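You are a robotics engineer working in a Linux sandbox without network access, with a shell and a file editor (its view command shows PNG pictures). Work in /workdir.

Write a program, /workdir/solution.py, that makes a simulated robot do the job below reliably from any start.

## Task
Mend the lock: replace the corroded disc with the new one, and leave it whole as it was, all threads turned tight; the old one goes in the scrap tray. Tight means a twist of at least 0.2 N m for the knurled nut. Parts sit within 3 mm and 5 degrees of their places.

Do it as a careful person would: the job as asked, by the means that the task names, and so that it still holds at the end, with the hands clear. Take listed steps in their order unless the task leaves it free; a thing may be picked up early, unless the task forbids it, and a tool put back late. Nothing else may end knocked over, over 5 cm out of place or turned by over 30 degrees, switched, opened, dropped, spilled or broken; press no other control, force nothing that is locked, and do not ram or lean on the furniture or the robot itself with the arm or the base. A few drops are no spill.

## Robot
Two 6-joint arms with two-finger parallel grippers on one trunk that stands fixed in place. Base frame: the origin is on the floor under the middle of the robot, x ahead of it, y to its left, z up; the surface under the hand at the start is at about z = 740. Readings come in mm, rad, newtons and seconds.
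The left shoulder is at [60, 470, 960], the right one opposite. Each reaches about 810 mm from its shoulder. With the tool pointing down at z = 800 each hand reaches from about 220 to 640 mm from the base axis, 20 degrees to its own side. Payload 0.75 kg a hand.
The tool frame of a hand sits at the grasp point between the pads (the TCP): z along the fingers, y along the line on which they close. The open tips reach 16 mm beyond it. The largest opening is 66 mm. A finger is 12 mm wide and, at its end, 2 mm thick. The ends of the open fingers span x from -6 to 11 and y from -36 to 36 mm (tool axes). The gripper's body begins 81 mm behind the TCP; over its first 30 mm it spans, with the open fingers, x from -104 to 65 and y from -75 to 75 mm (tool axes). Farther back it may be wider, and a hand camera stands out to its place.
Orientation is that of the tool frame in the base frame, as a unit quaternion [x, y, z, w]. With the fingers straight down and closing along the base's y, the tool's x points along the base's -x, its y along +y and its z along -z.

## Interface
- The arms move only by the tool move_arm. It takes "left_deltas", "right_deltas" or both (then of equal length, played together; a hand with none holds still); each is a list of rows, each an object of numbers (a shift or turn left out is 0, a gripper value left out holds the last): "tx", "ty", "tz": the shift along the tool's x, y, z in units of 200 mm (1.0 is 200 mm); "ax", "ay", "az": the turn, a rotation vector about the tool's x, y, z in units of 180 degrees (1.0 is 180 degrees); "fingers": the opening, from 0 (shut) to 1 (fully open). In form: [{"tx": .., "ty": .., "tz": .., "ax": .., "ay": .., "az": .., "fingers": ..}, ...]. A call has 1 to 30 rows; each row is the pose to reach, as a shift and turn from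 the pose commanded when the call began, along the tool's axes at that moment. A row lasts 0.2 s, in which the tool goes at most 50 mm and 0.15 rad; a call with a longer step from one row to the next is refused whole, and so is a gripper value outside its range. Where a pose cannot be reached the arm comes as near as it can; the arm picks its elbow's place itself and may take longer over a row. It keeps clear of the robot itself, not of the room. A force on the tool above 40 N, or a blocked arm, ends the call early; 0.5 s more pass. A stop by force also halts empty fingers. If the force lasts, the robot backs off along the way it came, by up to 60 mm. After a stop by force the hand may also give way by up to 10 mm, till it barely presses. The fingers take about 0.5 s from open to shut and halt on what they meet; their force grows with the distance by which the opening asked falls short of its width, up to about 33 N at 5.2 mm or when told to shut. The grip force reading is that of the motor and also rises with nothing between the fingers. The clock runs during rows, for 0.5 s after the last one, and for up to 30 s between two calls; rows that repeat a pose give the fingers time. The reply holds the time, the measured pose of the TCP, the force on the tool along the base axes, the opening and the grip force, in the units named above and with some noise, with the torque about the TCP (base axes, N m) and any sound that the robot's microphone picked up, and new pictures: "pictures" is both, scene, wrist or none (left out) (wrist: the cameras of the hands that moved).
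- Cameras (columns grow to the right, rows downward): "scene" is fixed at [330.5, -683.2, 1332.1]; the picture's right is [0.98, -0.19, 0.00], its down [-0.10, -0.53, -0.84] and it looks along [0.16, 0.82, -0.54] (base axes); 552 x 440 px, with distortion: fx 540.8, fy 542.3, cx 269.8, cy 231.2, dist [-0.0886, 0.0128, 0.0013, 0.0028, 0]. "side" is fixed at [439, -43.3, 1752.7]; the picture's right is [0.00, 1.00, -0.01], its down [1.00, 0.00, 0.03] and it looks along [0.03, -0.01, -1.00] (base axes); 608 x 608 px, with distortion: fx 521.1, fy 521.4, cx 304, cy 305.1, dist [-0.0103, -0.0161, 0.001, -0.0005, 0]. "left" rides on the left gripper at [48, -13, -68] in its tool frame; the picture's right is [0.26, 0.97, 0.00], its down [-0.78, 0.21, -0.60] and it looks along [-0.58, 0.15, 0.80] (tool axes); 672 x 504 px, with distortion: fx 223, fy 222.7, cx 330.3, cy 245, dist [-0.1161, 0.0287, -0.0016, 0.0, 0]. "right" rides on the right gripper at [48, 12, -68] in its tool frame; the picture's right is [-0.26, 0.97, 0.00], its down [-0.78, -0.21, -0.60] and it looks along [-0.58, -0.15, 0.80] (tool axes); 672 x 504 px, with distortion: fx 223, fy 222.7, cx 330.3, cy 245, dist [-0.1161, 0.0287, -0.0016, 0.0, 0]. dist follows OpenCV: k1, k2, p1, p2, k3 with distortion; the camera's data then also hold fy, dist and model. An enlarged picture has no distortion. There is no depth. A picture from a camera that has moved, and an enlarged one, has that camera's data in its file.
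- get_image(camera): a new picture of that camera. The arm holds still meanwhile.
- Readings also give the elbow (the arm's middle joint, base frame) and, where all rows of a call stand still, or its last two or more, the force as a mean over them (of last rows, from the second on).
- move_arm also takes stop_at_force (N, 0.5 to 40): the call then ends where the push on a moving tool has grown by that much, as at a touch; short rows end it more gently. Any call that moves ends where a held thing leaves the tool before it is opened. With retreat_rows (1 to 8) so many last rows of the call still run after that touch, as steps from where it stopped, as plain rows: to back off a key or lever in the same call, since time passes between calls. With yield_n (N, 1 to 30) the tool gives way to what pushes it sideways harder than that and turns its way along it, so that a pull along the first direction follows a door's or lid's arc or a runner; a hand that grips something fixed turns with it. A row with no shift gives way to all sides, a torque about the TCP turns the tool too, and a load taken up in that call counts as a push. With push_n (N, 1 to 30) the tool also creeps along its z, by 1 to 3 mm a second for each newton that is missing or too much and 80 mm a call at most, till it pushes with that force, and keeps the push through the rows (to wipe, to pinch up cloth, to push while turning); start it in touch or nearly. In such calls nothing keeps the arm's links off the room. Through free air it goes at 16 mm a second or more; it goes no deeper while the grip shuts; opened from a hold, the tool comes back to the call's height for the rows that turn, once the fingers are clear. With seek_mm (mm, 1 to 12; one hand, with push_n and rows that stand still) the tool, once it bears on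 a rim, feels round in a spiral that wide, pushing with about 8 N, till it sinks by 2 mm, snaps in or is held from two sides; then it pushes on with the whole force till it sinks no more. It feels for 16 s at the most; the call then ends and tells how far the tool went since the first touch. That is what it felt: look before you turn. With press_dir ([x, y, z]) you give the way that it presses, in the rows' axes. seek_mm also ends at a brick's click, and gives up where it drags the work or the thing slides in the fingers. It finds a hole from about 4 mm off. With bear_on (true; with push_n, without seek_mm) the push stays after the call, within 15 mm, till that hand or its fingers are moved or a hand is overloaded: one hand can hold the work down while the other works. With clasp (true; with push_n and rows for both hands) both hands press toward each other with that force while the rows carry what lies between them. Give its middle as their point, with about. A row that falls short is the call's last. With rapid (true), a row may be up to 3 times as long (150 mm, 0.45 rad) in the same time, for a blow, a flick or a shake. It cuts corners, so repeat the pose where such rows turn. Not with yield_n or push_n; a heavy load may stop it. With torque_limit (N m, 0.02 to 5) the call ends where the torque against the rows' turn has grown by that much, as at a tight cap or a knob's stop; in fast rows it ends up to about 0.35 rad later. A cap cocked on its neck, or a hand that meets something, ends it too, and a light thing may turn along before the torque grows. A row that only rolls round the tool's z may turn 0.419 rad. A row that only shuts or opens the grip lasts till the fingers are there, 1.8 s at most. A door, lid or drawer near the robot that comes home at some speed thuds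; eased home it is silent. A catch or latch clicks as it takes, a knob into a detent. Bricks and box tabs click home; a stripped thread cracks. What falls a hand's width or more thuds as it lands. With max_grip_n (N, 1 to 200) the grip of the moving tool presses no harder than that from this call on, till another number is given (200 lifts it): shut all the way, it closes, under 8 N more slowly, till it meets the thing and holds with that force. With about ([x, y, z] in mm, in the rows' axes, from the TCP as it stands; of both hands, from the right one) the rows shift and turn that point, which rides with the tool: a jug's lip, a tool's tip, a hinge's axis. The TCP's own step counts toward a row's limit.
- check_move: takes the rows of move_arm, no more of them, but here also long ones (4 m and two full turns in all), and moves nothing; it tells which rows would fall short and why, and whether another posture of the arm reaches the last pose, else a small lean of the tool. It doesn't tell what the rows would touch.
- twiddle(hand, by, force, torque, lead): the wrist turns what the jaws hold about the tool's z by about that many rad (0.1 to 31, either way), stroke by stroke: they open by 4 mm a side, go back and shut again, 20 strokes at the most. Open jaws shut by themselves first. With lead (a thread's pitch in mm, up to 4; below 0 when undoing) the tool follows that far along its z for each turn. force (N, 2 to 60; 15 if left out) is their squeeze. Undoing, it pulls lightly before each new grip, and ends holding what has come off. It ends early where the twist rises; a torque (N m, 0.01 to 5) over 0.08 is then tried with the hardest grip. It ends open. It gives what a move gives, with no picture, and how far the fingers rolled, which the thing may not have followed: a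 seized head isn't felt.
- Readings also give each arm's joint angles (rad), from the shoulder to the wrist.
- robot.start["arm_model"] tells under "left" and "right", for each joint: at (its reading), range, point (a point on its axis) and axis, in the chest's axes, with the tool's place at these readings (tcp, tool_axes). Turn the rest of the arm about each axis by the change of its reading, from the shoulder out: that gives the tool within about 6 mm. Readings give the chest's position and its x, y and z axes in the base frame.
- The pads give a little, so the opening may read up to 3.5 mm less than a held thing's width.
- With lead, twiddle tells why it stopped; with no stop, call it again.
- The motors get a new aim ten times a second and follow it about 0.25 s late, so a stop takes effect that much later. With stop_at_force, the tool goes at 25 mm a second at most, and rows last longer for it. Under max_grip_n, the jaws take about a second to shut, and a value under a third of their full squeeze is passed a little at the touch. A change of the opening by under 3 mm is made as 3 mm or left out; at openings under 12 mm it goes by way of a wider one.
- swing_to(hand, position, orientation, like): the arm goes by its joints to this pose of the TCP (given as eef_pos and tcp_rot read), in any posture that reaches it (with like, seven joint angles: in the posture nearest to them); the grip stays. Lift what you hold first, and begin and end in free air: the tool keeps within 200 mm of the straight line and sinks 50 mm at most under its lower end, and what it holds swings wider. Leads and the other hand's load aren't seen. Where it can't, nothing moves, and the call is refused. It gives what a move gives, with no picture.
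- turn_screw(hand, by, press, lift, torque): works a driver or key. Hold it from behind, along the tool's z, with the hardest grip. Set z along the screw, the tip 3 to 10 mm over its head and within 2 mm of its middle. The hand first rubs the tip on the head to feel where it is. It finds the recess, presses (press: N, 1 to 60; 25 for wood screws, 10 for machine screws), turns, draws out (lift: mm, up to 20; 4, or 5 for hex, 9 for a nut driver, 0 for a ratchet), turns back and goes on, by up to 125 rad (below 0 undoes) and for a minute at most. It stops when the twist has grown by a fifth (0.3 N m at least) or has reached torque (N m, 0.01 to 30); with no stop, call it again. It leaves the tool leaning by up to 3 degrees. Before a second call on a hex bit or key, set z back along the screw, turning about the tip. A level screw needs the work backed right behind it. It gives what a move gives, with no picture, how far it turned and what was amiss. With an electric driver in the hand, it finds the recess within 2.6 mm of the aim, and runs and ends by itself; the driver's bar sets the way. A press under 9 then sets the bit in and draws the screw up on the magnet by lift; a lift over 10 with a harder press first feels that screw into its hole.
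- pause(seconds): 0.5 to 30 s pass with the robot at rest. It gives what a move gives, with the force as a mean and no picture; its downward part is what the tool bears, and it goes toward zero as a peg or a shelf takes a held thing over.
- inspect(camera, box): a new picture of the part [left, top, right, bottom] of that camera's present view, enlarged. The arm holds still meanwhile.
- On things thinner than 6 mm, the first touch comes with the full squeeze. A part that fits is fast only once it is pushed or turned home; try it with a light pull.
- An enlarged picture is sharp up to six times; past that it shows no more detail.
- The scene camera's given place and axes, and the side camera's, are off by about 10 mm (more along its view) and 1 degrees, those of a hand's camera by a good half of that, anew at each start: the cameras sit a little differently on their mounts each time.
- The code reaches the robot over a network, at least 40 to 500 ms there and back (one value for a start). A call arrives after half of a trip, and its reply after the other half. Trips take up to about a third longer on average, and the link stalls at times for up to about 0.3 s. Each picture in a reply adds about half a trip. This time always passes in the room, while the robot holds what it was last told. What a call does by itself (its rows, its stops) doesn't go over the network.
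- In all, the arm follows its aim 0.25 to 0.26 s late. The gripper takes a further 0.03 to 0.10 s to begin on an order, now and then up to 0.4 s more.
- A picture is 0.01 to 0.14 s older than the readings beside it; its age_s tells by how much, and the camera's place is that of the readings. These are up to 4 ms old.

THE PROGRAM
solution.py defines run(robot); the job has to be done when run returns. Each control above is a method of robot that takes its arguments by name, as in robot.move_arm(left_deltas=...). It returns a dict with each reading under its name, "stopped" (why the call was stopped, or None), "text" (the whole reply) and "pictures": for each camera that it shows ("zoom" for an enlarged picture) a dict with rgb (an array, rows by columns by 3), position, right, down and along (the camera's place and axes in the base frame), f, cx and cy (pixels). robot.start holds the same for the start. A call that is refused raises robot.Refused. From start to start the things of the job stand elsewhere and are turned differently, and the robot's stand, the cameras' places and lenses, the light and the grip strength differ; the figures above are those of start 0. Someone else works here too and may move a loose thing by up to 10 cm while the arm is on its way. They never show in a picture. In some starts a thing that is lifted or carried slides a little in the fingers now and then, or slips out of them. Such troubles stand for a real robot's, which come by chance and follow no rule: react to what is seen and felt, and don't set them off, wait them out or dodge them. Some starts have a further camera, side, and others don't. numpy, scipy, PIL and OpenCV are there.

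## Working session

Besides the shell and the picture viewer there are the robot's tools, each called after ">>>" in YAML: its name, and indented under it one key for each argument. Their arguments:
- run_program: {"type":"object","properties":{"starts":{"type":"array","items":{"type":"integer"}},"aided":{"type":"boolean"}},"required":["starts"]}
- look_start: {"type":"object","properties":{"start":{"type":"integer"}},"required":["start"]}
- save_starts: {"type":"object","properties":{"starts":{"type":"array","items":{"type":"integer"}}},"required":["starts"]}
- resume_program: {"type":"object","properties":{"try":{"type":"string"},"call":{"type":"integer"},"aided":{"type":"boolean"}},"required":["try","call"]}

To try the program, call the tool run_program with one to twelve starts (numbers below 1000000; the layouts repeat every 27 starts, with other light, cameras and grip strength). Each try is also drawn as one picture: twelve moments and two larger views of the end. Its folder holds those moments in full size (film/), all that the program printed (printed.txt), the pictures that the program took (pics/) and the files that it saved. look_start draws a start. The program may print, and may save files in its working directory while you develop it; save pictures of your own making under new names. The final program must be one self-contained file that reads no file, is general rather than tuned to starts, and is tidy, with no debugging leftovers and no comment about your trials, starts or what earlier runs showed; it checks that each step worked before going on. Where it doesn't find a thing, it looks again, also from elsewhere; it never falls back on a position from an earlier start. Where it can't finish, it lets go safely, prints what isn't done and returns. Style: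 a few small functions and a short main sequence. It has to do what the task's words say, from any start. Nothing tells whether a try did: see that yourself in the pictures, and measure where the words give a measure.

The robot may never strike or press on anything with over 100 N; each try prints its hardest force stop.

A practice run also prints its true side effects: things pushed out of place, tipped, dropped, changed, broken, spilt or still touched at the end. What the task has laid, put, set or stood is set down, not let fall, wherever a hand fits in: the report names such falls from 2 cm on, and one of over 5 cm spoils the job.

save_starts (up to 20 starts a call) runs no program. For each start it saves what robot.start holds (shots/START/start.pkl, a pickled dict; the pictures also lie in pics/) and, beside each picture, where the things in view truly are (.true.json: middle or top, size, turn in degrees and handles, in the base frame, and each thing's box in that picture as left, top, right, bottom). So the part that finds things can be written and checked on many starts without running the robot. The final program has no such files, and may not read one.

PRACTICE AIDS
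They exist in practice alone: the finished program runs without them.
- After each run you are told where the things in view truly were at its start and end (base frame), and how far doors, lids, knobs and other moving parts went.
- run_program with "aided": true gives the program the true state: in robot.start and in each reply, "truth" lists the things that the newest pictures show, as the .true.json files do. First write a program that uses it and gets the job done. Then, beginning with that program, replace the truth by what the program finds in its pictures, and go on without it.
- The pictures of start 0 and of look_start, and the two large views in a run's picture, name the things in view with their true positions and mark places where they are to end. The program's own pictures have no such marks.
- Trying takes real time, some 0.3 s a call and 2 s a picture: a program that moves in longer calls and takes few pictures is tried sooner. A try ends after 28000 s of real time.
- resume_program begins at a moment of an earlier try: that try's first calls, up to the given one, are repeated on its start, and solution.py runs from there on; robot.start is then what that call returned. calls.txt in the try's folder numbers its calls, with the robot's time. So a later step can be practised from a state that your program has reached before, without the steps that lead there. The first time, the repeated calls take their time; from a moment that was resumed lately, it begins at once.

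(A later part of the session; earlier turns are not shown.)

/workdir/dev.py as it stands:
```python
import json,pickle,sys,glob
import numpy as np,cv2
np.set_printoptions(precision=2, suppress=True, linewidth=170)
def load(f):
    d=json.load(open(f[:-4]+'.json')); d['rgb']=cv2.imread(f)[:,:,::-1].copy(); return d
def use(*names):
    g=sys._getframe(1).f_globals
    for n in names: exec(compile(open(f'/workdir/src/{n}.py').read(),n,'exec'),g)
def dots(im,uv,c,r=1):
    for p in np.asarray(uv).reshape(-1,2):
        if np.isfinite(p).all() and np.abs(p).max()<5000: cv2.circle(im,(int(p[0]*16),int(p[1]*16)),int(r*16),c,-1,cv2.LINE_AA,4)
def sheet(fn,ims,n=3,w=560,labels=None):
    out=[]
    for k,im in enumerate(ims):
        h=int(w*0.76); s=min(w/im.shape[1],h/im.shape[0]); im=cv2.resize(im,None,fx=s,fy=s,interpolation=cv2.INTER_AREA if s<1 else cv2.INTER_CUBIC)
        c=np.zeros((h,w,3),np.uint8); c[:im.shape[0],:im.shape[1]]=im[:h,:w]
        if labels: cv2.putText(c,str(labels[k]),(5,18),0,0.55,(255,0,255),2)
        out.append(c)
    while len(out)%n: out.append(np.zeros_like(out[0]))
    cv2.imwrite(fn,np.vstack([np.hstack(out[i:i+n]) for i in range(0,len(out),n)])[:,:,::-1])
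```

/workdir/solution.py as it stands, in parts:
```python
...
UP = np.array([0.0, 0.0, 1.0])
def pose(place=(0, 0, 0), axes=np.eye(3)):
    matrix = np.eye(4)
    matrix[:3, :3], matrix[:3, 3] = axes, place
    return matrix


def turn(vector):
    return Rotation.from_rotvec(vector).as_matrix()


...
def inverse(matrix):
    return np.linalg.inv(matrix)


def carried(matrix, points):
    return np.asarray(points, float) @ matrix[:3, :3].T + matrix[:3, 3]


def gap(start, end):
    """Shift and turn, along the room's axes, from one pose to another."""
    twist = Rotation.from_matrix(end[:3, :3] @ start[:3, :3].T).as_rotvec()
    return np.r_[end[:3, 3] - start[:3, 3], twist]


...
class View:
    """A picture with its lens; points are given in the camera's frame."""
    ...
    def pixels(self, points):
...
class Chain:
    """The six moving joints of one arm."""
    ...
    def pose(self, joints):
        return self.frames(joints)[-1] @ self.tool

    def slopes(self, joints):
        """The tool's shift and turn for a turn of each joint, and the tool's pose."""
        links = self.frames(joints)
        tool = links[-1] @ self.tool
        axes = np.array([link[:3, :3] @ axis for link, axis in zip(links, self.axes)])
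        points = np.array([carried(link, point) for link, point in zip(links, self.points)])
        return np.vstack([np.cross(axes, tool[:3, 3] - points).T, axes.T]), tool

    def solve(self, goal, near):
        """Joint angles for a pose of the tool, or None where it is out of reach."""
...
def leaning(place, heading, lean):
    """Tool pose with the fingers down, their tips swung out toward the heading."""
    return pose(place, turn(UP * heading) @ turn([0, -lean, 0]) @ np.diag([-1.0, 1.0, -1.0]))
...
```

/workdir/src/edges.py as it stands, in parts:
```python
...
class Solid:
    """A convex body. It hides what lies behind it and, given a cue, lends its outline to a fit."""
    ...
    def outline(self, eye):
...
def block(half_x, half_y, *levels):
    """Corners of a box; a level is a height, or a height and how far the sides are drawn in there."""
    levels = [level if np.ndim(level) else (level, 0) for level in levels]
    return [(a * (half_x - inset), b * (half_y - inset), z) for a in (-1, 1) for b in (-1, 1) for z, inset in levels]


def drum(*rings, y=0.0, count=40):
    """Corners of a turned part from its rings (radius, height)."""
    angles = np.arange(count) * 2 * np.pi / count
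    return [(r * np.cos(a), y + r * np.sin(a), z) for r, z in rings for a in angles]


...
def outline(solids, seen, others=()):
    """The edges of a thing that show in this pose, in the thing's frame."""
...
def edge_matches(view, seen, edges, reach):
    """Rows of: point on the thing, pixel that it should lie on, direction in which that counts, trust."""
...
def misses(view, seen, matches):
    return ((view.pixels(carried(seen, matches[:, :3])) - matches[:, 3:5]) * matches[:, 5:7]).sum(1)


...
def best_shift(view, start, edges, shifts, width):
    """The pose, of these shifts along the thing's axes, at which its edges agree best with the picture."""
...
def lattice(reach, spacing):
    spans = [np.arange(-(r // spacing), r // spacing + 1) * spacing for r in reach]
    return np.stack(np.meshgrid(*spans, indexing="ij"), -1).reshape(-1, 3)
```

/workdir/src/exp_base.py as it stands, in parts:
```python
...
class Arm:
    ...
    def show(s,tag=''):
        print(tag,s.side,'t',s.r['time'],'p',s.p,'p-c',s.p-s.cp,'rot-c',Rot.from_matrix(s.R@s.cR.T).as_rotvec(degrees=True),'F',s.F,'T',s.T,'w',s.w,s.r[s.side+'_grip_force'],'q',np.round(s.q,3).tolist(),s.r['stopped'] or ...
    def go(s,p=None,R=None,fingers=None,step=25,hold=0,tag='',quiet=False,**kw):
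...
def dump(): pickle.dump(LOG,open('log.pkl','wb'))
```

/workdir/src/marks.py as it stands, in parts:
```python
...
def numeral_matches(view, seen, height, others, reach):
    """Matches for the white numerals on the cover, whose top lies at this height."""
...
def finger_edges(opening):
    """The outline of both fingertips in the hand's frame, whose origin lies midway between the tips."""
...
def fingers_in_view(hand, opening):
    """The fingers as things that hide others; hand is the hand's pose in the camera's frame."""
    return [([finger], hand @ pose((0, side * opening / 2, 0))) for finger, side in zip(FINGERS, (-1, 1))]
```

View /workdir/v/a.png

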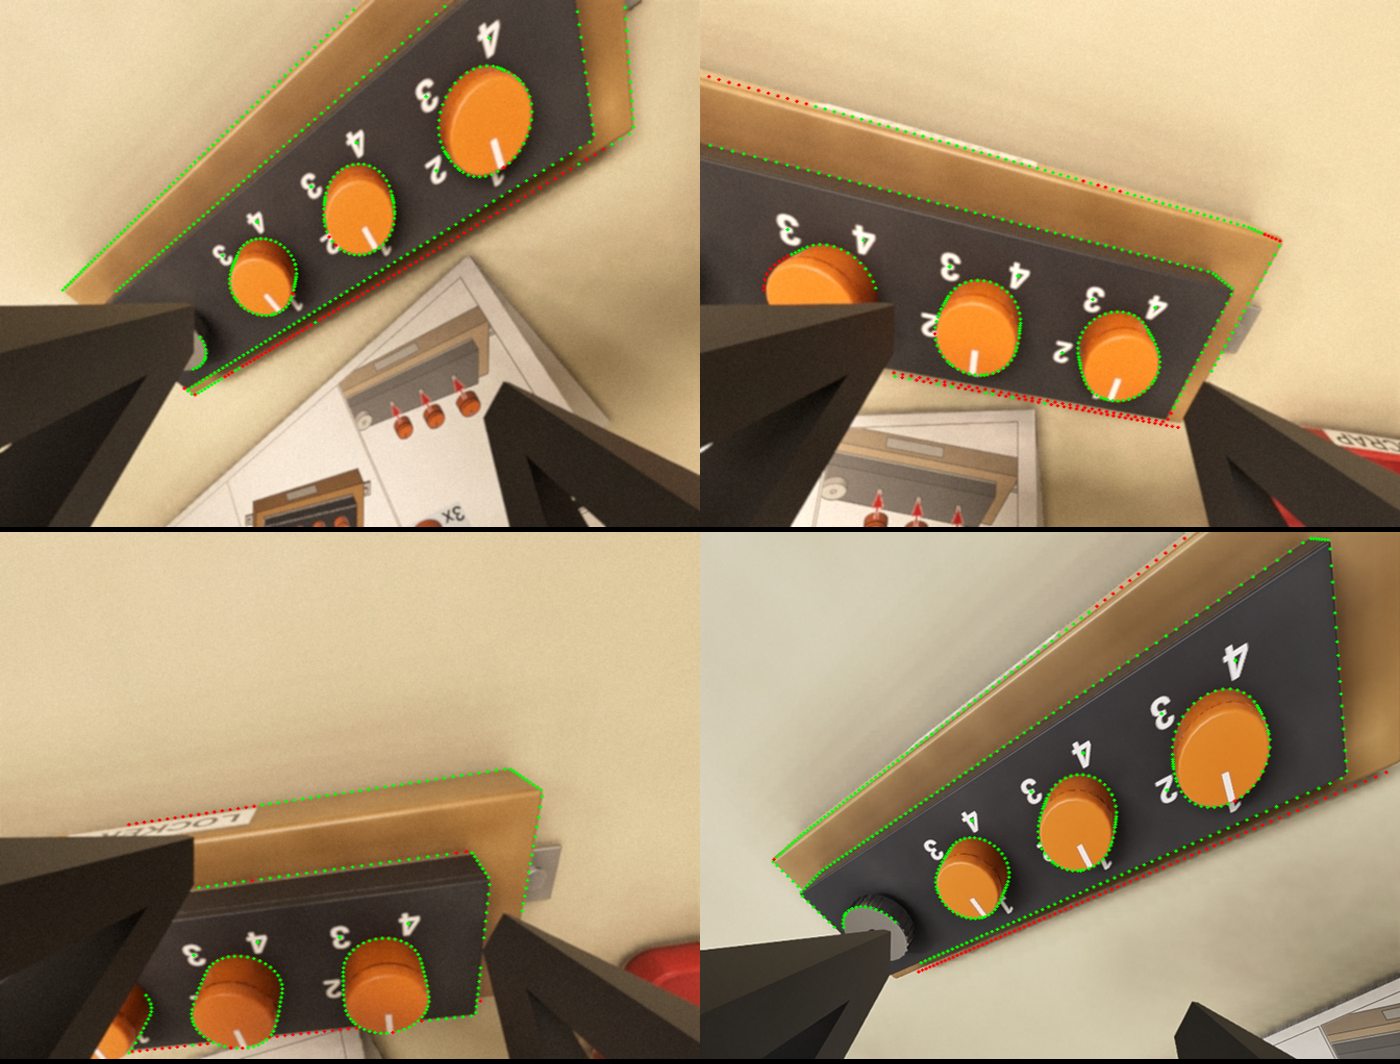

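```bash
cd /workdir; cat > src/hand.py <<'E'


TIPS = pose((3.6, 0, 16))
ROW_KEYS = ("tx", "ty", "tz", "ax", "ay", "az")
FULL_OPENING = 66.0


class Trouble(Exception):
    """A step did not work."""


def between(start, end, share):
    step = gap(start, end) * share
    return pose(start[:3, 3] + step[:3], turn(step[3:]) @ start[:3, :3])


def raised(place, height):
    return pose(UP * height) @ place


class Hand:
    """One arm with its camera. Poses are those of the point between the fingertips, as it truly lies."""

    def __init__(self, robot, side):
        start = robot.start
        self.robot, self.side = robot, side
        self.chain = Chain(start["arm_model"][side], pose(start["chest position"], np.array(start["chest axes"]).T))
        self.chain.tool = self.chain.tool @ TIPS
        self.note(start)
        self.aim = self.joints.copy()
        # How far a joint's aim has to lead it, backward and forward, to get it over its friction.
        self.lead = np.array([[-3, -41, -4, -7, -12, -7], [3, 5, 9, 6, 2, 6]]) / 1000
        self.given_mount = inverse(View(start["pictures"][side]).read) @ self.read
        self.mount = self.given_mount.copy()
        self.error = np.zeros(6)

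    def note(self, reply):
        self.read = pose(reply[self.side + "_eef_pos"],
                         Rotation.from_quat(reply[self.side + "_tcp_rot"]).as_matrix()) @ TIPS
        coarse = np.array(reply[self.side + "_joint angles"])[Chain.MOVING]
        fine = self.chain.solve(self.read, coarse)
        self.joints = coarse if fine is None or np.abs(fine - coarse).max() > 0.05 else fine
        self.opening = reply[self.side + "_grip_width"]
        self.force = np.array(reply[self.side + "_force"])
        self.torque = np.array(reply[self.side + "_torque"])

    def swivel(self, place):
        """The turn about the vertical from straight ahead to where the arm points."""
        out = place[:3, 3] - 216 * place[:3, 2] - self.chain.points[0]
        return turn(UP * np.arctan2(out[1], out[0]))

    def truly(self, read):
        shift, twist = self.error.reshape(2, 3) @ self.swivel(read).T
        return pose(read[:3, 3] + shift, turn(twist) @ read[:3, :3])

    def as_read(self, true):
        read = true
        for _ in range(3):
            shift, twist = self.error.reshape(2, 3) @ self.swivel(read).T
            read = pose(true[:3, 3] - shift, turn(-twist) @ true[:3, :3])
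        return read

    def correct(self, true):
        self.error = (gap(self.read, true).reshape(2, 3) @ self.swivel(self.read)).ravel()

    @property
    def now(self):
        return self.truly(self.read)

    @property
    def eye(self):
        return self.now @ inverse(self.mount)

    def heading(self, point):
        out = np.asarray(point)[:2] - self.chain.points[0, :2]
        return np.arctan2(out[1], out[0])

    def send(self, aims, opening=None, **options):
        """Plays these joint aims, one a row. Returns why the robot stopped early, or None."""
        back = TIPS @ inverse(self.chain.pose(self.aim))
        rows = []
        for aim in aims:
            step = gap(np.eye(4), back @ self.chain.pose(aim) @ inverse(TIPS))
            rows.append(dict(zip(ROW_KEYS, (step / ([200] * 3 + [np.pi] * 3)).tolist())))
            if opening is not None:
                rows[-1]["fingers"] = min(1.0, opening / FULL_OPENING)
        reply = self.robot.move_arm(**{self.side + "_deltas": rows}, **options)
        self.note(reply)
        self.aim = self.joints.copy() if reply["stopped"] else np.array(aims[-1])
        LOG(self, 'send', reply)  # DEV
        return reply["stopped"]

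    def course(self, goals, pace):
        """Joint angles, one set a row, along straight lines through these poses."""
        course, start = [self.joints], self.now
        for goal in goals:
            step = gap(start, goal)
            rows = int(np.ceil(1.3 * max(np.linalg.norm(step[:3]) / pace, np.linalg.norm(step[3:]) / 0.09, 0.5)))
            for share in np.arange(1, rows + 1) / rows:
                eased = share - 0.6 * np.sin(2 * np.pi * share) / (2 * np.pi) if rows > 2 else share
                joints = self.chain.solve(self.as_read(between(start, goal, eased)), course[-1])
                if joints is None or joints[2] < 0.3:
                    raise Trouble(f"the {self.side} arm does not reach {goal[:3, 3].round()}")
                course.append(joints)
            start = goal
        return np.array(course)

    def move(self, *goals, pace=25.0, opening=None, free=True, **options):
        """Goes through these poses, leading each joint by its friction; free means that nothing is touched."""
        course = self.course(goals, pace)
        lead, aims = np.clip(self.aim - self.joints, *self.lead), []
        for before, joints in zip(course, course[1:]):
            wanted = np.clip(lead + (joints - before) * 500 * np.diff(self.lead, axis=0)[0], *self.lead)
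            if np.abs(wanted - lead)[1] > 0.02 or not aims:
                aims.append(before + lead + 0.75 * (wanted - lead))
            lead = wanted
            aims.append(joints + lead)
        for first in range(0, len(aims), 30):
            stopped = self.send(aims[first:first + 30], opening, **options)
            if stopped:
                return stopped
        if free:
            late = np.clip(course[-1] - self.joints, -0.012, 0.012)
            far = np.abs(course[-1] - course[0]) > 0.1
            for bound, other in (self.lead, self.lead[::-1]):
                pushed = late * (lead == bound)
                bound += 0.6 * pushed
                other += 0.3 * pushed * far
            self.lead[1] = np.maximum(self.lead[1], self.lead[0] + 0.002)
        return None

    def settle(self, goal, within=1.0, tries=5):
        """Corrects till the fingertips are this near the goal sideways, and about as near in height."""
        for _ in range(tries):
            off = gap(self.now, goal)
            if np.linalg.norm(off * [1, 1, 0.5, 50, 50, 50]) < within:
                break
            self.move(goal, pace=10)

    def grip(self, opening, **options):
        self.send([self.aim] * 3, opening, **options)

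    def look(self, points=None, margin=20):
        """A picture from this hand, enlarged round these points of the room."""
        if points is None:
            reply = self.robot.get_image(camera=self.side)
            view = View(reply["pictures"][self.side])
        else:
            whole = View(self.robot.start["pictures"][self.side])
            spots = np.clip(whole.pixels(carried(inverse(self.eye), points)), 0, whole.size)
            low, high = spots.min(0) - margin, spots.max(0) + margin
            half = whole.size * np.clip(((high - low) / whole.size).max(), 1 / 6, 0.62) / 2
            middle = np.clip((low + high) / 2, half, whole.size - half)
            reply = self.robot.inspect(camera=self.side, box=[int(v) for v in (*middle - half, *middle + half)])
            view = View(reply["pictures"]["zoom"])
        self.read = view.read @ self.given_mount
        joints = self.chain.solve(self.read, self.joints)
        self.joints = self.joints if joints is None else joints
        LOG(self, 'look', view)  # DEV
        return view

    def fingers(self):
        return fingers_in_view(self.mount, self.opening)

    def find_fingers(self):
        """Learns how the camera sits on the hand, from the fingertips in its picture."""
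        edges = finger_edges(self.opening)
        view = self.look(carried(self.now, edges[:, :3]), 40)
        start, _ = best_shift(view, self.given_mount, edges, lattice((17, 14, 20), 1.5), 4)
        mount, share = fit(view, start, lambda seen, reach: edge_matches(view, seen, edges, reach),
                           [10] * 3 + [0.005] * 3, (8, 5, 3, 2))
        if share > 0.8:
            self.mount = mount
        DRAW(view, mount, edge_matches(view, mount, edges, 2), f'fingers {share:.2f} {inverse(mount)[:3,3]}')  # DEV
        return share > 0.8
E
cat > src/devlog.py <<'E'
import pickle
np.set_printoptions(precision=2, suppress=True, linewidth=170)
RECORD=[]; COUNT={'calls':0,'draw':0}; VERBOSE=[False]
class Counting:
    def __init__(s,robot): s.r=robot; s.start=robot.start; s.Refused=robot.Refused; s.last=None
    def __getattr__(s,name):
        def call(**kw):
            COUNT['calls']+=1; s.last=getattr(s.r,name)(**kw); return s.last
        return call
def LOG(h,kind,x):
    e=dict(call=COUNT['calls'],kind=kind,side=h.side,aim=h.aim.copy(),joints=h.joints.copy(),read=h.read.copy(),now=h.now,lead=h.lead.copy(),mount=h.mount.copy(),opening=h.opening,force=h.force,torque=h.torque)
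    if kind=='send':
        e['time']=x['time']; e['truth']=x.get('truth'); e['text']=x['text']
        if VERBOSE[0] or x['stopped']: print(f" [{COUNT['calls']}] {h.side[0]} t{x['time']} p",h.now[:3,3],'lead',np.round((h.aim-h.joints)*1e3),'F',h.force,'T',h.torque,'w',h.opening,x[h.side+'_grip_force'],x['stopped'] or '')
    elif kind!='look': e['x']=x
    RECORD.append(e)
def SAY(*a): print(f"[{COUNT['calls']}]",*a)
def DRAW(view,seen,m,label):
    im=view.rgb.copy(); 
    if len(m):
        ok=(m[:,7]>0)&(np.abs(misses(view,seen,m))<1.5)
        for p,o in zip(view.pixels(carried(seen,m[:,:3])),ok): cv2.circle(im,(int(p[0]*16),int(p[1]*16)),14,(0,255,0) if o else (255,0,0),-1,cv2.LINE_AA,4)
    cv2.putText(im,label,(5,im.shape[0]-8),0,0.5,(255,0,255),2); COUNT['draw']+=1
    cv2.imwrite(f"d{COUNT['calls']:04d}_{COUNT['draw']:03d}.jpg",im[:,:,::-1])
def DUMP(): pickle.dump(RECORD,open('log.pkl','wb'))
E
cat > src/e4.py <<'E'
def knob(y,z=51): return Solid(drum((12.65,z),(12.65,z+10.5),(12.28,z+15.4),(11.8,z+16.3),y=y),WARM)
WOOD=Solid(block(41.3,124,0,29,(30,1)),WARM,3); COVERED=Solid(block(27,104,30,50),COOL,3)
NUTS=[Solid(drum((14,50),(14,64),y=STUD)),Solid(drum((14.1,63.99),(14.1,64),y=STUD),PALE,opaque=False)]
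def sight(h,lock,S,y,coarse=False,numerals=True,extra=()):
    v=h.look(carried(lock,[(a,y+b,z) for a in(-45,45) for b in(-60,60) for z in (30,68)]),0); F=h.fingers()+list(extra); T=inverse(h.eye)@lock
    if coarse: T,m=best_shift(v,T,outline(S,T,F),lattice([21,21,15],1.5),4)
    def match(T,r): return np.vstack([edge_matches(v,T,outline(S,T,F),r)]+([numeral_matches(v,T,50,[(S[2:],T)]+F,5)] if numerals else []))
    T,sh=fit(v,T,match,[10]*3+[.06]*3 if coarse else [3]*3+[.015]*3,[14,10,6,4,3] if coarse else [10,6,4,3],(0,y,60))
    old=h.now; h.correct(lock@inverse(T)@h.mount); d=gap(old,h.now); SAY('sight',round(sh,2),d[:3],np.degrees(d[3:]),'err',h.error[:3],np.degrees(h.error[3:]),'at',carried(inverse(lock),h.now[:3,3]))
    DRAW(v,T,match(T,3),f'{sh:.2f}')
def run(robot):
    robot=Counting(robot)
    try: main(robot)
    finally: DUMP()
def main(robot):
    L,R=Hand(robot,'left'),Hand(robot,'right'); lock=pose([467,22.5,740])
    for h,y in ((L,1),(R,-1)):
        p=(300,300*y,850); h.move(leaning(p,h.heading(p)+0.9*y,0)); print(h.find_fingers())
    R.move(leaning((300,-300,930),0.5,0))
    S=[WOOD,COVERED]+NUTS+[knob(y) for y in SPINDLES]
    for k,y in enumerate(SPINDLES):
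        p=carried(lock,(0,y,54.5)); G=leaning(p,L.heading(p),np.radians([6,10,16][k]))
        L.move(raised(G,70),opening=44); sight(L,lock,S,y,True)
        L.move(raised(G,22)); sight(L,lock,S,y); L.settle(raised(G,22)); 
        VERBOSE[0]=True
        L.move(G,pace=8); L.settle(G); sight(L,lock,S,y); L.settle(G)
        L.grip(0); sight(L,lock,S,y); L.look([p+[0,0,8]],50)
        a=L.now
        if k==0:
            sl,_=L.chain.slopes(L.joints); dq=np.linalg.solve(sl,[0,0,1,0,0,0]); 
            for i in range(14):
                L.send([L.aim+dq*4]) 
                if L.now[2,3]>a[2,3]+15: break
        L.move(raised(a,28),pace=5,free=False); L.look([p+[0,0,8],p+[0,0,30]],50)
        S=S[:4]+[knob(y) for y in SPINDLES[k+1:]]
        p=np.array([375,190-60*k,743.5]); G=leaning(p,L.heading(p),np.radians([6,10,16][k]))
        L.move(raised(G,80),raised(G,10)); L.settle(raised(G,10)); L.move(G,pace=3); L.look([p+[0,0,8]],50); L.move(raised(G,-3),pace=3,free=False); L.look([p+[0,0,8]],50)
        L.grip(44); L.move(raised(G,25),pace=10); L.look([p+[0,0,8]],50); L.move(raised(G,90))
        VERBOSE[0]=False
    p=carried(lock,(0,0,54.5)); G=leaning(p,L.heading(p),0.25); L.move(raised(G,40),opening=66); sight(L,lock,S,26); L.look(carried(lock,[(0,26,55)]),50)
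    L.move(leaning((300,250,930),-0.6,0))
    p=carried(lock,(0,STUD,53.5)); G=leaning(p,R.heading(p),0.1)
    R.move(raised(G,70),opening=44); sight(R,lock,S,-40,True); R.move(raised(G,22)); sight(R,lock,S,-50); R.look([p],50)
    SAY('state',[(h.mount.tolist(),h.error.tolist()) for h in (L,R)][:0])
E
cat > mk.sh <<'E'
#!/bin/bash
cd /workdir/src; cat $(for n in "$@"; do echo $n.py; done) > ../solution.py
E
chmod +x mk.sh; ./mk.sh geo edges marks chain hand devlog e4
```

```text
(no output)
```

>>> run_program:
  starts: [0]
  aided: true

```text
start 0: the program ran to its end; ended at 157 s after 111 calls; force stops 0; side effects: none; picture: runs/008_start0/film.png
truly, at the start (base frame, mm): disc middle [322.0, 194.0, 746.0], turned -169.0 degrees; lock cover middle [467.0, 22.0, 781.0], turned -90.0 degrees; knurled nut middle [467.0, -52.0, 797.0], turned -90.0 degrees; lock knob middle [467.0, 95.0, 799.0], turned -90.0 degrees; lock knob middle [467.0, 49.0, 799.0], turned -90.0 degrees; lock knob middle [467.0, 3.0, 799.0], turned -90.0 degrees; scrap top [553.0, 272.0, 744.0], turned -88.0 degrees; scrap tray middle [553.0, 272.0, 751.0], turned -88.0 degrees; leaflet middle [678.0, -100.0, 873.0], turned -75.0 degrees
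truly, at the end (base frame, mm): disc middle [322.0, 194.0, 746.0], turned -169.0 degrees; lock cover middle [467.0, 23.0, 781.0], turned -90.0 degrees; knurled nut middle [467.0, -52.0, 797.0], turned -90.0 degrees; lock knob middle [375.0, 188.0, 748.0], turned -91.0 degrees; lock knob middle [375.0, 127.0, 748.0], turned -93.0 degrees; lock knob middle [374.0, 68.0, 748.0], turned -93.0 degrees; scrap top [553.0, 272.0, 744.0], turned -88.0 degrees; leaflet middle [678.0, -100.0, 873.0], turned -75.0 degrees; scrap tray middle [553.0, 272.0, 751.0], turned -88.0 degrees
 2.] F [-4.5  4.8  2.3] T [-0.07 -0.11  0.02] w 43.9 0.2 
 [82] l t114.0 p [466.34   2.57 792.27] lead [ -3. -42.  12.   0.  -5.  -0.] F [ 6.3 -6.6 -2.2] T [ 0.05  0.07 -0.04] w 43.9 0.0 
[83] sight 0.71 [ 0.06 -0.08  0.1 ] [-0.21 -0.01 -0.14] err [ 2.2  -5.    0.83] [ 3.17 -1.6  -1.75] at [ -0.24 -20.51  52.18]
 [84] l t115.8 p [466.11   3.02 792.76] lead [ -0. -41.   6.  -4.  -5.   3.] F [ 0.6 -1.6 -1.9] T [-0.08 -0.12 -0.01] w 43.9 0.1 
 [85] l t117.1 p [467.59   1.85 794.97] lead [  1. -41.  -2.  -5.  -2.   4.] F [ 1.6 -2.1 -1.2] T [0.04 0.1  0.02] w 43.9 0.0 
 [86] l t118.7 p [468.19   0.75 797.27] lead [ -1. -40.   2.  -0.  -3.   5.] F [ 1.4 -2.  -2.4] T [-0.05 -0.03 -0.04] w 23.8 33.1 
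[87] sight 0.71 [-0.26 -0.07  0.12] [-0.12 -0.48 -0.01] err [ 2.08 -5.24  0.95] [ 3.45 -2.01 -1.75] at [  1.69 -21.96  57.3 ]
 [89] l t122.4 p [469.12  -0.82 826.19] lead [ -1. -46.   9.  -3.  -9.   3.] F [ 3.3 -2.6 -1.6] T [-0.09 -0.02  0.02] w 23.8 32.9 
 [91] l t126.2 p [375.47  70.5  755.98] lead [ 2. 14.  7.  6. -9. -8.] F [ 1.  -0.7  2.5] T [ 0.05  0.06 -0.03] w 23.8 32.7 
 [92] l t127.5 p [373.76  71.16 752.38] lead [  2.  10.  -0.   2. -12.   1.] F [-2.7  4.1  1.5] T [ 0.05  0.02 -0.01] w 23.8 32.7 
 [93] l t128.7 p [376.22  69.35 753.69] lead [  2. -17.  -3.  -1.  -5.   5.] F [-0.3  0.7 -0.7] T [ 0.09  0.06 -0.05] w 23.8 33.1 
 [94] l t129.9 p [375.35  69.27 753.89] lead [  1. -33.   5.   6.  -4.  -1.] F [ 0.5 -1.5 -3.7] T [-0.06 -0.08  0.02] w 23.8 32.6 
 [95] l t131.9 p [376.14  68.15 747.19] lead [-2. 18.  7.  7. -3. -9.] F [ 1.  -0.8  6.2] T [0.17 0.09 0.02] w 23.8 32.9 
 [97] l t134.2 p [376.73  67.89 747.2 ] lead [-2. 28.  7.  0. -6. -3.] F [-4.1  2.4 11.2] T [ 0.06 -0.03  0.03] w 23.8 32.9 
 [99] l t136.2 p [375.26  68.9  742.79] lead [-3. 20.  6.  2. -4. -2.] F [-4.1  2.8 11.4] T [ 0.1  -0.16  0.09] w 43.6 0.0 
 [100] l t138.1 p [375.83  69.87 770.48] lead [ -4. -35.  -3.   4.  -1.  -6.] F [-0.8  0.6 -3. ] T [-0.1  -0.06 -0.01] w 43.9 0.1 
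 [102] l t140.3 p [376.23  70.15 835.19] lead [ -2. -33.  -3.   3.   0.   2.] F [-0.5 -0.1 -2.2] T [-0.11 -0.07  0.02] w 43.9 0.1 
[104] sight 0.72 [ 0.27  0.62 -0.56] [0.37 0.36 0.18] err [ 1.82 -4.62  0.39] [ 3.44 -1.49 -1.59] at [-1.79  2.31 87.27]
[108] sight 0.78 [-1.51  0.1   1.46] [ 0.92  0.57 -0.78] err [-0.99  1.15  1.46] [ 1.05 -0.26 -0.78] at [ -0.44 -74.01 123.22]
[110] sight 0.93 [-1.23 -0.09  0.47] [ 0.68 -0.72 -0.11] err [-1.9   1.98  1.93] [ 1.01 -1.26 -0.88] at [  1.11 -72.02  78.03]
[111] state []
```

```bash
cd /workdir; head -62 runs/008_start0/printed.txt | cut -c1-175; ls runs/008_start0/pics/*zoom.png | xargs -n1 basename | tr '\n' ' '
```

```text
True
True
[7] sight 0.8 [-0.94 -3.2   0.38] [ 1.01 -3.55 -1.66] err [ 1.48 -2.99  0.38] [ 3.15 -1.93 -1.66] at [ -2.62  68.83 123.08]
[9] sight 0.81 [-0.05 -0.49 -0.36] [ 0.2  -0.18 -0.13] err [ 1.75 -3.39  0.02] [ 3.41 -1.93 -1.8 ] at [ 1.16 72.31 73.07]
 [11] l t23.3 p [467.82  94.27 794.93] lead [  1.   8.  13.  -5. -13.  -1.] F [ 0.4 -1.3  2.1] T [0.04 0.1  0.  ] w 43.9 0.1 
[12] sight 0.75 [ 0.18 -0.04 -0.08] [-0.13  0.2  -0.23] err [ 1.92 -3.3  -0.06] [ 3.18 -1.88 -2.02] at [ 1.26 71.16 54.45]
 [13] l t25.2 p [468.7   94.33 792.53] lead [  5. -41.  14.  -7.  -6.  10.] F [ 8.2 -5.5 -2.6] T [0.06 0.06 0.  ] w 43.9 0.0 
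 [14] l t26.5 p [465.27  95.98 792.66] lead [  3. -39.   8.  -3.  -1.   9.] F [ 3.7 -2.7 -2.8] T [-0.09 -0.08 -0.01] w 43.9 0.0 
 [15] l t27.7 p [466.52  92.66 796.54] lead [ -2. -37.  -5.  -4. -10.   5.] F [-0.6  0.8 -2.8] T [0.06 0.04 0.  ] w 43.9 0.0 
 [16] l t29.0 p [468.63  95.8  793.23] lead [ 0. 10.  3. -6.  2.  1.] F [-0.3  0.9  1. ] T [-0.05 -0.08 -0.01] w 43.9 0.1 
 [17] l t30.2 p [466.73  94.74 794.04] lead [ 4. 10. -9. -5.  2.  6.] F [-5.4  4.5  0.3] T [-0.05 -0.1   0.  ] w 43.9 0.0 
 [18] l t31.7 p [466.91  95.01 794.05] lead [ 3.  8. -4. -2. -4.  3.] F [-3.9  4.2  3.8] T [-0.05  0.08 -0.01] w 23.8 32.9 
[19] sight 0.72 [0.07 0.03 0.13] [ 0.02 -0.05 -0.15] err [ 1.95 -3.24  0.07] [ 3.23 -1.9  -2.17] at [ 0.23 71.86 53.7 ]
 [21] l t33.8 p [467.02  95.05 794.28] lead [ 2.  3. -8.  1.  7. -0.] F [-4.6  3.3 -0.9] T [-0.26 -0.11 -0.01] w 23.8 33.2 
 [22] l t34.8 p [466.79  95.06 794.28] lead [ 2. -4. -9.  0. 13.  0.] F [ 0.   0.3 -5.9] T [-0.25 -0.17  0.  ] w 23.8 33.0 
 [23] l t35.8 p [466.63  95.09 794.39] lead [  3. -12.  -7.  -2.  15.   4.] F [  0.6   0.  -12.4] T [-0.26 -0.25  0.05] w 23.8 33.0 
 [24] l t36.8 p [466.38  95.05 796.3 ] lead [  2. -19.  -2.  -1.  12.   3.] F [ 2.3 -1.5 -4.2] T [-0.15 -0.19  0.  ] w 23.8 32.7 
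 [25] l t37.8 p [466.26  95.29 797.51] lead [  2. -24.  -1.   0.  14.   2.] F [ 2.2 -1.8 -4.4] T [-0.14 -0.21  0.03] w 23.8 33.1 
 [26] l t38.8 p [466.34  95.13 798.81] lead [  1. -31.   2.   1.  15.   1.] F [ 4.2 -3.8 -6.1] T [-0.16 -0.2   0.  ] w 23.8 32.8 
 [27] l t39.7 p [466.23  95.12 799.31] lead [  1. -36.  -1.   1.  23.  -0.] F [ 9.6 -7.1 -7.6] T [-0.21 -0.26  0.01] w 23.8 33.2 
 [28] l t40.8 p [465.88  95.28 801.03] lead [  1. -42.   3.   2.  21.  -1.] F [10.  -7.7 -8.2] T [-0.26 -0.28  0.02] w 23.8 33.4 
 [29] l t41.8 p [462.29  98.6  805.1 ] lead [  2. -42.   3.  -1.  -2.   3.] F [ 0.8  0.2 -3.1] T [-0.09 -0.08 -0.01] w 23.8 32.9 
 [30] l t42.7 p [462.48  98.16 810.18] lead [  1. -38.  -1.   2.   3.   1.] F [ 1.9 -1.  -2.4] T [-0.08 -0.09 -0.03] w 23.8 32.8 
 [31] l t44.5 p [466.92  94.36 820.79] lead [ -1. -42.  10.  -4.  -8.  -0.] F [ 5.6 -4.4 -1.4] T [0.09 0.11 0.01] w 23.8 33.5 
 [33] l t48.4 p [375.57 188.84 756.48] lead [ -3.  14.  13.   1. -15.  -0.] F [ 0.7 -2.   2.2] T [ 0.1   0.08 -0.02] w 23.8 33.1 
 [34] l t49.8 p [374.64 189.14 752.86] lead [-4. 13.  6. -2. -1.  2.] F [ 0.5 -1.1  2.3] T [ 0.06  0.09 -0.04] w 23.8 32.5 
 [35] l t50.9 p [375.33 190.27 752.88] lead [ -1.  10.  -3. -10.  -4.   9.] F [-3.7  3.3  0.6] T [-0.07 -0.08  0.  ] w 23.8 32.7 
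 [36] l t52.9 p [374.51 189.83 744.29] lead [  4.  11.  11.  -8. -13.   8.] F [0.2 1.8 4.6] T [0.13 0.13 0.04] w 23.8 33.2 
 [38] l t54.7 p [375.52 189.15 743.87] lead [  4.  19.  11.  -9. -15.  11.] F [-1.7  1.5 10.9] T [ 0.23  0.23 -0.01] w 23.8 33.0 
 [40] l t56.7 p [374.9  189.73 741.47] lead [  2.  13.  10.  -4. -12.   6.] F [ 0.4 -0.3  8.8] T [0.25 0.02 0.03] w 43.9 0.2 
 [41] l t58.5 p [376.07 188.61 771.54] lead [ -2. -26. -11.  -9.  11.   5.] F [-0.7 -1.  -2.9] T [-0.06 -0.1   0.  ] w 43.9 0.1 
 [43] l t60.8 p [375.46 190.67 835.75] lead [ -3. -21. -16.  -2.  12.   4.] F [ 0.3  0.1 -3.5] T [-0.07 -0.1   0.02] w 43.9 0.1 
[45] sight 0.77 [-0.81 -0.14  0.19] [ 0.3  -0.31  0.84] err [ 1.47 -3.9   0.26] [ 3.67 -1.88 -1.34] at [ -1.71  26.33 122.09]
[47] sight 0.73 [ 0.32 -0.28 -0.32] [-0.05  0.09 -0.34] err [ 1.89 -3.88 -0.06] [ 3.57 -1.86 -1.68] at [ 0.12 24.46 72.03]
 [52] l t73.8 p [465.93  49.84 793.53] lead [ -0.   8.   7.  -1. -12.   3.] F [-0.4  0.9  2.4] T [0.08 0.1  0.01] w 43.9 0.1 
 [53] l t75.0 p [470.64  44.76 799.  ] lead [ 2.  4. -3. -1. -5.  2.] F [-6.5  5.6  0.2] T [-0.08 -0.08  0.  ] w 43.9 0.0 
 [54] l t76.2 p [465.29  49.05 794.83] lead [-0.  3. 11. -2. -1.  2.] F [0.9 0.  0.7] T [-0.09 -0.06  0.01] w 43.9 0.1 
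 [55] l t77.4 p [466.47  48.97 793.63] lead [-2. -6.  7. -4. -7.  2.] F [ 2.  -1.7  1. ] T [0.06 0.1  0.  ] w 43.9 0.1 
[56] sight 0.78 [ 0.   -0.25  0.35] [ 0.04  0.1  -0.15] err [ 2.07 -4.06  0.29] [ 3.53 -1.77 -1.83] at [-0.2  25.81 53.59]
 [57] l t79.8 p [466.96  48.76 793.87] lead [-0. -6.  7. -8. -5.  6.] F [-2.6  1.1  1. ] T [ 0.04 -0.07  0.01] w 23.8 32.7 
[58] sight 0.77 [ 0.01 -0.04 -0.05] [ 0.02 -0.02  0.01] err [ 2.11 -4.08  0.24] [ 3.56 -1.77 -1.82] at [ 0.18 25.8  53.47]
 [60] l t83.5 p [467.34  47.24 822.33] lead [ -1. -42.   2.  -3.  -6.   4.] F [-0.6  0.4 -2.7] T [-0.15 -0.1  -0.02] w 23.8 33.2 
 [62] l t87.3 p [375.25 128.86 756.11] lead [ 1. 14.  9.  3. -8. -9.] F [ 1.6 -1.7  2.1] T [ 0.11  0.06 -0.02] w 23.8 33.0 
 [63] l t88.5 p [375.34 129.97 753.51] lead [-3. 12.  7.  2. -5. -3.] F [ 0.7 -0.5  1.1] T [ 0.1   0.06 -0.03] w 23.8 32.6 
 [64] l t90.5 p [374.57 129.77 743.32] lead [-1. 12. -2. -4. -6.  3.] F [-3.1  2.6  2. ] T [0.1  0.08 0.02] w 23.8 32.3 
 [66] l t92.3 p [375.84 128.57 743.31] lead [  5.  17.   9. -11.  -6.  12.] F [-1.1  1.5  6.8] T [0.06 0.01 0.03] w 23.8 33.1 
 [68] l t94.3 p [374.88 128.7  742.22] lead [  4.  15.   9. -13.  -8.  13.] F [ 0.2 -1.3  8.9] T [ 0.29 -0.01 -0.05] w 43.9 0.1 
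 [69] l t96.2 p [375.22 127.95 772.11] lead [  1. -31.  -2.  -5.  -5.   5.] F [-0.8  1.9 -3.8] T [-0.06 -0.08  0.  ] w 43.9 0.0 
 [71] l t98.4 p [376.92 128.31 836.51] lead [ -2. -30.  -4.  -3.  -2.   6.] F [-0.9 -0.9 -2.8] T [-0.07 -0.08  0.  ] w 43.9 0.1 
[73] sight 0.8 [-0.9   0.07  0.72] [-0.24  0.08  0.54] err [ 1.44 -4.69  0.95] [ 3.35 -1.88 -1.28] at [ -0.05 -20.   122.29]
[75] sight 0.76 [ 0.22 -0.68 -0.22] [ 0.32  0.33 -0.32] err [ 2.1  -4.99  0.73] [ 3.31 -1.43 -1.61] at [ -0.96 -21.24  76.39]
 [77] l t107.7 p [467.61   2.55 792.17] lead [ -0.   7.  15.  -0. -10.   3.] F [ 1.5 -0.3  3.7] T [0.17 0.05 0.09] w 43.9 0.0 
 [78] l t108.9 p [466.2    3.35 792.37] lead [  2. -36.   4.  -1.  -3.   3.] F [ 6.8 -7.4 -0.8] T [ 0.07  0.04 -0.01] w 43.9 0.2 
 [79] l t110.1 p [467.05   2.29 796.77] lead [  2. -14.  -6.  -1.  -1.   1.] F [-4.   4.8 -1.3] T [-0.09 -0.06  0.  ] w 43.9 0.0 
 [80] l t111.3 p [467.48   1.68 795.47] lead [ 1. 11. -5. -1.  1. -1.] F [-1.4  2.5  1.8] T [0.08 0.1  0.  ] w 43.9 0.2 
 [81] l t112.6 p [466.61   2.58 792.26] lead [-1.  6.  1.  2. -0.  2.] F [-4.5  4.8  2.3] T [-0.07 -0.11  0.02] w 43.9 0.2 
 [82] l t114.0 p [466.34   2.57 792.27] lead [ -3. -42.  12.   0.  -5.  -0.] F [ 6.3 -6.6 -2.2] T [ 0.05  0.07 -0.04] w 43.9 0.0 
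[83] sight 0.71 [ 0.06 -0.08  0.1 ] [-0.21 -0.01 -0.14] err [ 2.2  -5.    0.83] [ 3.17 -1.6  -1.75] at [ -0.24 -20.51  52.18]
 [84] l t115.8 p [466.11   3.02 792.76] lead [ -0. -41.   6.  -4.  -5.   3.] F [ 0.6 -1.6 -1.9] T [-0.08 -0.12 -0.01] w 43.9 0.1 
 [85] l t117.1 p [467.59   1.85 794.97] lead [  1. -41.  -2.  -5.  -2.   4.] F [ 1.6 -2.1 -1.2] T [0.04 0.1  0.02] w 43.9 0.0 
 [86] l t118.7 p [468.19   0.75 797.27] lead [ -1. -40.   2.  -0.  -3.   5.] F [ 1.4 -2.  -2.4] T [-0.05 -0.03 -0.04] w 23.8 33.1 
[87] sight 0.71 [-0.26 -0.07  0.12] [-0.12 -0.48 -0.01] err [ 2.08 -5.24  0.95] [ 3.45 -2.01 -1.75] at [  1.69 -21.96  57.3 ]
002_zoom.png 005_zoom.png 009_zoom.png 011_zoom.png 015_zoom.png 023_zoom.png 024_zoom.png 038_zoom.png 045_zoom.png 047_zoom.png 051_zoom.png 055_zoom.png 057_zoom.png 068_zoom.png 070_zoom.png 072_zoom.png 074_zoom.png 079_zoom.png 081_zoom.png 085_zoom.png 089_zoom.png 092_zoom.png 101_zoom.png 106_zoom.png 107_zoom.png 109_zoom.png 116_zoom.png 119_zoom.png 122_zoom.png 126_zoom.png 127_zoom.png 131_zoom.png 133_zoom.png 134_zoom.png 
```

```bash
cd /workdir; cat > mm.py <<'E'
from dev import *
fs=sys.argv[4:]
sheet(sys.argv[1],[cv2.imread(f)[:,:,::-1] for f in fs],int(sys.argv[2]),int(sys.argv[3]),[f.split('/')[-1][:-4] for f in fs])
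E
P=runs/008_start0/pics; python3 mm.py v/a.png 3 500 $P/023_zoom.png $P/024_zoom.png $P/038_zoom.png $P/047_zoom.png $P/126_zoom.png $P/127_zoom.png $P/133_zoom.png $P/134_zoom.png $P/119_zoom.png
```

```text
(no output)
```

View /workdir/v/a.png

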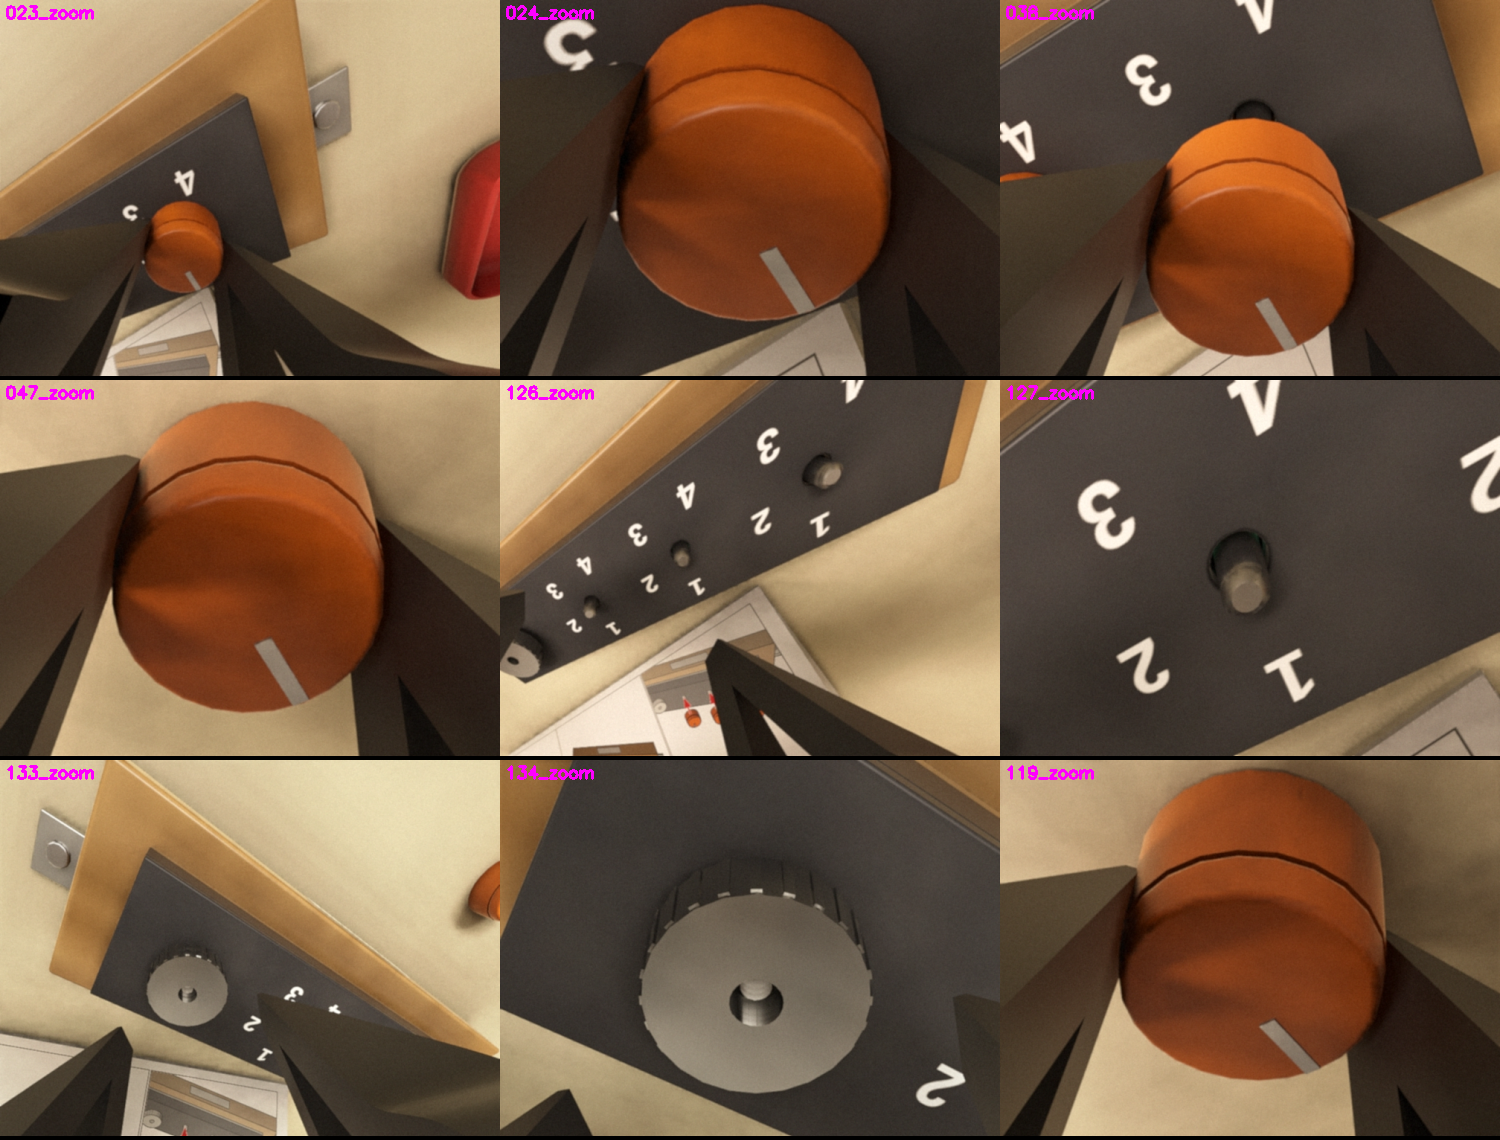

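```bash
cd /workdir; cat >> src/devlog.py <<'E'
def RESTORE(robot,run,call,start):
    robot.start=pickle.load(open(f'/workdir/shots/{start}/start.pkl','rb')); COUNT['calls']=call
    hands=[Hand(robot,s) for s in ('left','right')]
    log=pickle.load(open(f'/workdir/runs/{run}/log.pkl','rb')); RECORD.extend(e for e in log if e['call']<=call)
    for h in hands:
        e=[e for e in RECORD if e['side']==h.side][-1]
        for k in ('aim','joints','read','lead','mount','opening'): setattr(h,k,e[k])
        h.correct(e['now'])
    return hands
E
python3 - <<'E'
s=open('/workdir/src/e4.py').read()
open('/workdir/src/e0.py','w').write(s[:s.index('def main')])
E
cat > src/e5.py <<'E'
def main(robot):
    L,R=RESTORE(robot,'008_start0',111,0); lock=pose([467,22.5,740]); VERBOSE[0]=True
    S=[WOOD,COVERED]+NUTS
    p=carried(lock,(0,STUD,53.5)); G=leaning(p,R.heading(p),0.0)@pose((3.6,0,0))
    R.move(raised(G,20)); sight(R,lock,S,-50); R.move(G,pace=6); sight(R,lock,S,-50); R.settle(G,1.5,2)
    for k in range(5):
        r=robot.twiddle(hand='right',by=-6.3,force=25,lead=-1.0); R.note(r); R.aim=R.joints.copy()
        print(r['text'].split('right_elbow')[1][:600], [t for t in r['text'].split('\n') if 'stop' in t or 'right_' in t and 'joint' not in t and 'elbow' not in t],r['time'])
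        r=R.robot.inspect(camera='right',box=[260,150,440,285]); print([t for t in r['truth'] if 'nut' in t['name']])
        if R.opening<30: break
E
./mk.sh geo edges marks chain hand devlog e0 e5
```

```text
(no output)
```

>>> resume_program:
  try: "008_start0"
  call: 111
  aided: true

```text
start 0: the program ran to its end; ended at 254 s after 10 calls; force stops 0; side effects: lk nut is still touched; picture: runs/009_start0/film.png
truly, at the start (base frame, mm): disc middle [322.0, 194.0, 746.0], turned -169.0 degrees; lock cover middle [467.0, 22.0, 781.0], turned -90.0 degrees; knurled nut middle [467.0, -52.0, 797.0], turned -90.0 degrees; lock knob middle [467.0, 95.0, 799.0], turned -90.0 degrees; lock knob middle [467.0, 49.0, 799.0], turned -90.0 degrees; lock knob middle [467.0, 3.0, 799.0], turned -90.0 degrees; scrap top [553.0, 272.0, 744.0], turned -88.0 degrees; scrap tray middle [553.0, 272.0, 751.0], turned -88.0 degrees; leaflet middle [678.0, -100.0, 873.0], turned -75.0 degrees
truly, at the end (base frame, mm): disc middle [322.0, 194.0, 746.0], turned -169.0 degrees; lock cover middle [467.0, 22.0, 781.0], turned -90.0 degrees; knurled nut middle [467.0, -51.0, 798.0], turned 122.0 degrees; lock knob middle [375.0, 188.0, 748.0], turned -91.0 degrees; lock knob middle [375.0, 127.0, 748.0], turned -93.0 degrees; lock knob middle [374.0, 68.0, 748.0], turned -93.0 degrees; scrap top [553.0, 272.0, 744.0], turned -88.0 degrees; leaflet middle [678.0, -100.0, 873.0], turned -75.0 degrees; scrap tray middle [553.0, 272.0, 751.0], turned -88.0 degrees
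 [112] r t157.8 p [465.93 -52.   815.39] lead [-2. -3. 18. -2. -9.  3.] F [-8.1 -8.1 -0.4] T [ 0.09 -0.08 -0.01] w 43.9 0.1 
[113] sight 0.8 [ 0.5   0.07 -1.04] [-0.37 -0.39  0.13] err [-1.5   1.67  0.89] [ 0.48 -1.26 -0.75] at [  0.12 -73.73  74.81]
 [114] r t160.6 p [465.9  -51.63 794.82] lead [ -3. -27.  16.  -0.  -6.   3.] F [ 8.3  7.1 -1.2] T [-0.07  0.1  -0.01] w 43.9 0.1 
[115] sight 0.84 [0.14 0.32 0.17] [-0.08  0.16 -0.08] err [-1.18  1.79  1.07] [ 0.53 -1.1  -0.83] at [ -0.07 -73.85  54.13]
 [116] r t162.5 p [464.52 -53.94 790.44] lead [ -3. -35.  15.  -1.  -5.   1.] F [ 6.6  8.1 -1.8] T [ 0.01 -0.05  0.01] w 43.9 0.0 
 [117] r t163.7 p [465.77 -52.98 794.42] lead [ -3. -38.  13.  -1.  -8.   3.] F [ 4.1  3.7 -1.7] T [-0.04  0.07 -0.03] w 43.9 0.0 
: [257.9, -265.1, 1069.8]
chest position: [-0.1, -0.1, 960.0]
chest axes: [[1.0, 0.0, 0.0], [0.0, 1.0, 0.0], [0.0, 0.0, 1.0]]
fingers rolled: -4.241
strokes: 6 ['right_eef_pos: [465.7, -52.9, 812.4]', 'right_tcp_rot: [0.988, 0.151, 0.007, 0.001]', 'right_force: [4.5, 5.0, 0.7]', 'right_mean force: [4.34, 4.3, 0.78]', 'right_torque: [-0.11, 0.07, 0.01]', 'right_grip_width: 63.4', 'right_grip_force: 0.1'] 225.2
[{'name': 'knurled nut', 'centre': [467.0, -51.0, 798.0], 'size': [28.0, 28.0, 14.0], 'yaw': 120.0, 'tilt': 0, 'foot_top_z': [791.0, 805.0]}]
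: [258.0, -264.0, 1070.1]
chest position: [0.0, -0.1, 960.0]
chest axes: [[1.0, 0.0, -0.0001], [0.0, 1.0, 0.0], [0.0001, 0.0, 1.0]]
fingers rolled: -0.052
strokes: 3
stopped: the arm has no room for the strokes ['right_eef_pos: [465.5, -53.7, 812.6]', 'right_tcp_rot: [0.96, 0.28, 0.006, 0.005]', 'right_force: [-6.1, -6.0, -0.4]', 'right_torque: [0.18, -0.06, -0.03]', 'right_grip_width: 27.0', 'right_grip_force: 22.7', 'stopped: the arm has no room for the strokes'] 253.4
[{'name': 'knurled nut', 'centre': [467.0, -51.0, 798.0], 'size': [28.0, 28.0, 14.0], 'yaw': 122.0, 'tilt': 0, 'foot_top_z': [791.0, 805.0]}]
```

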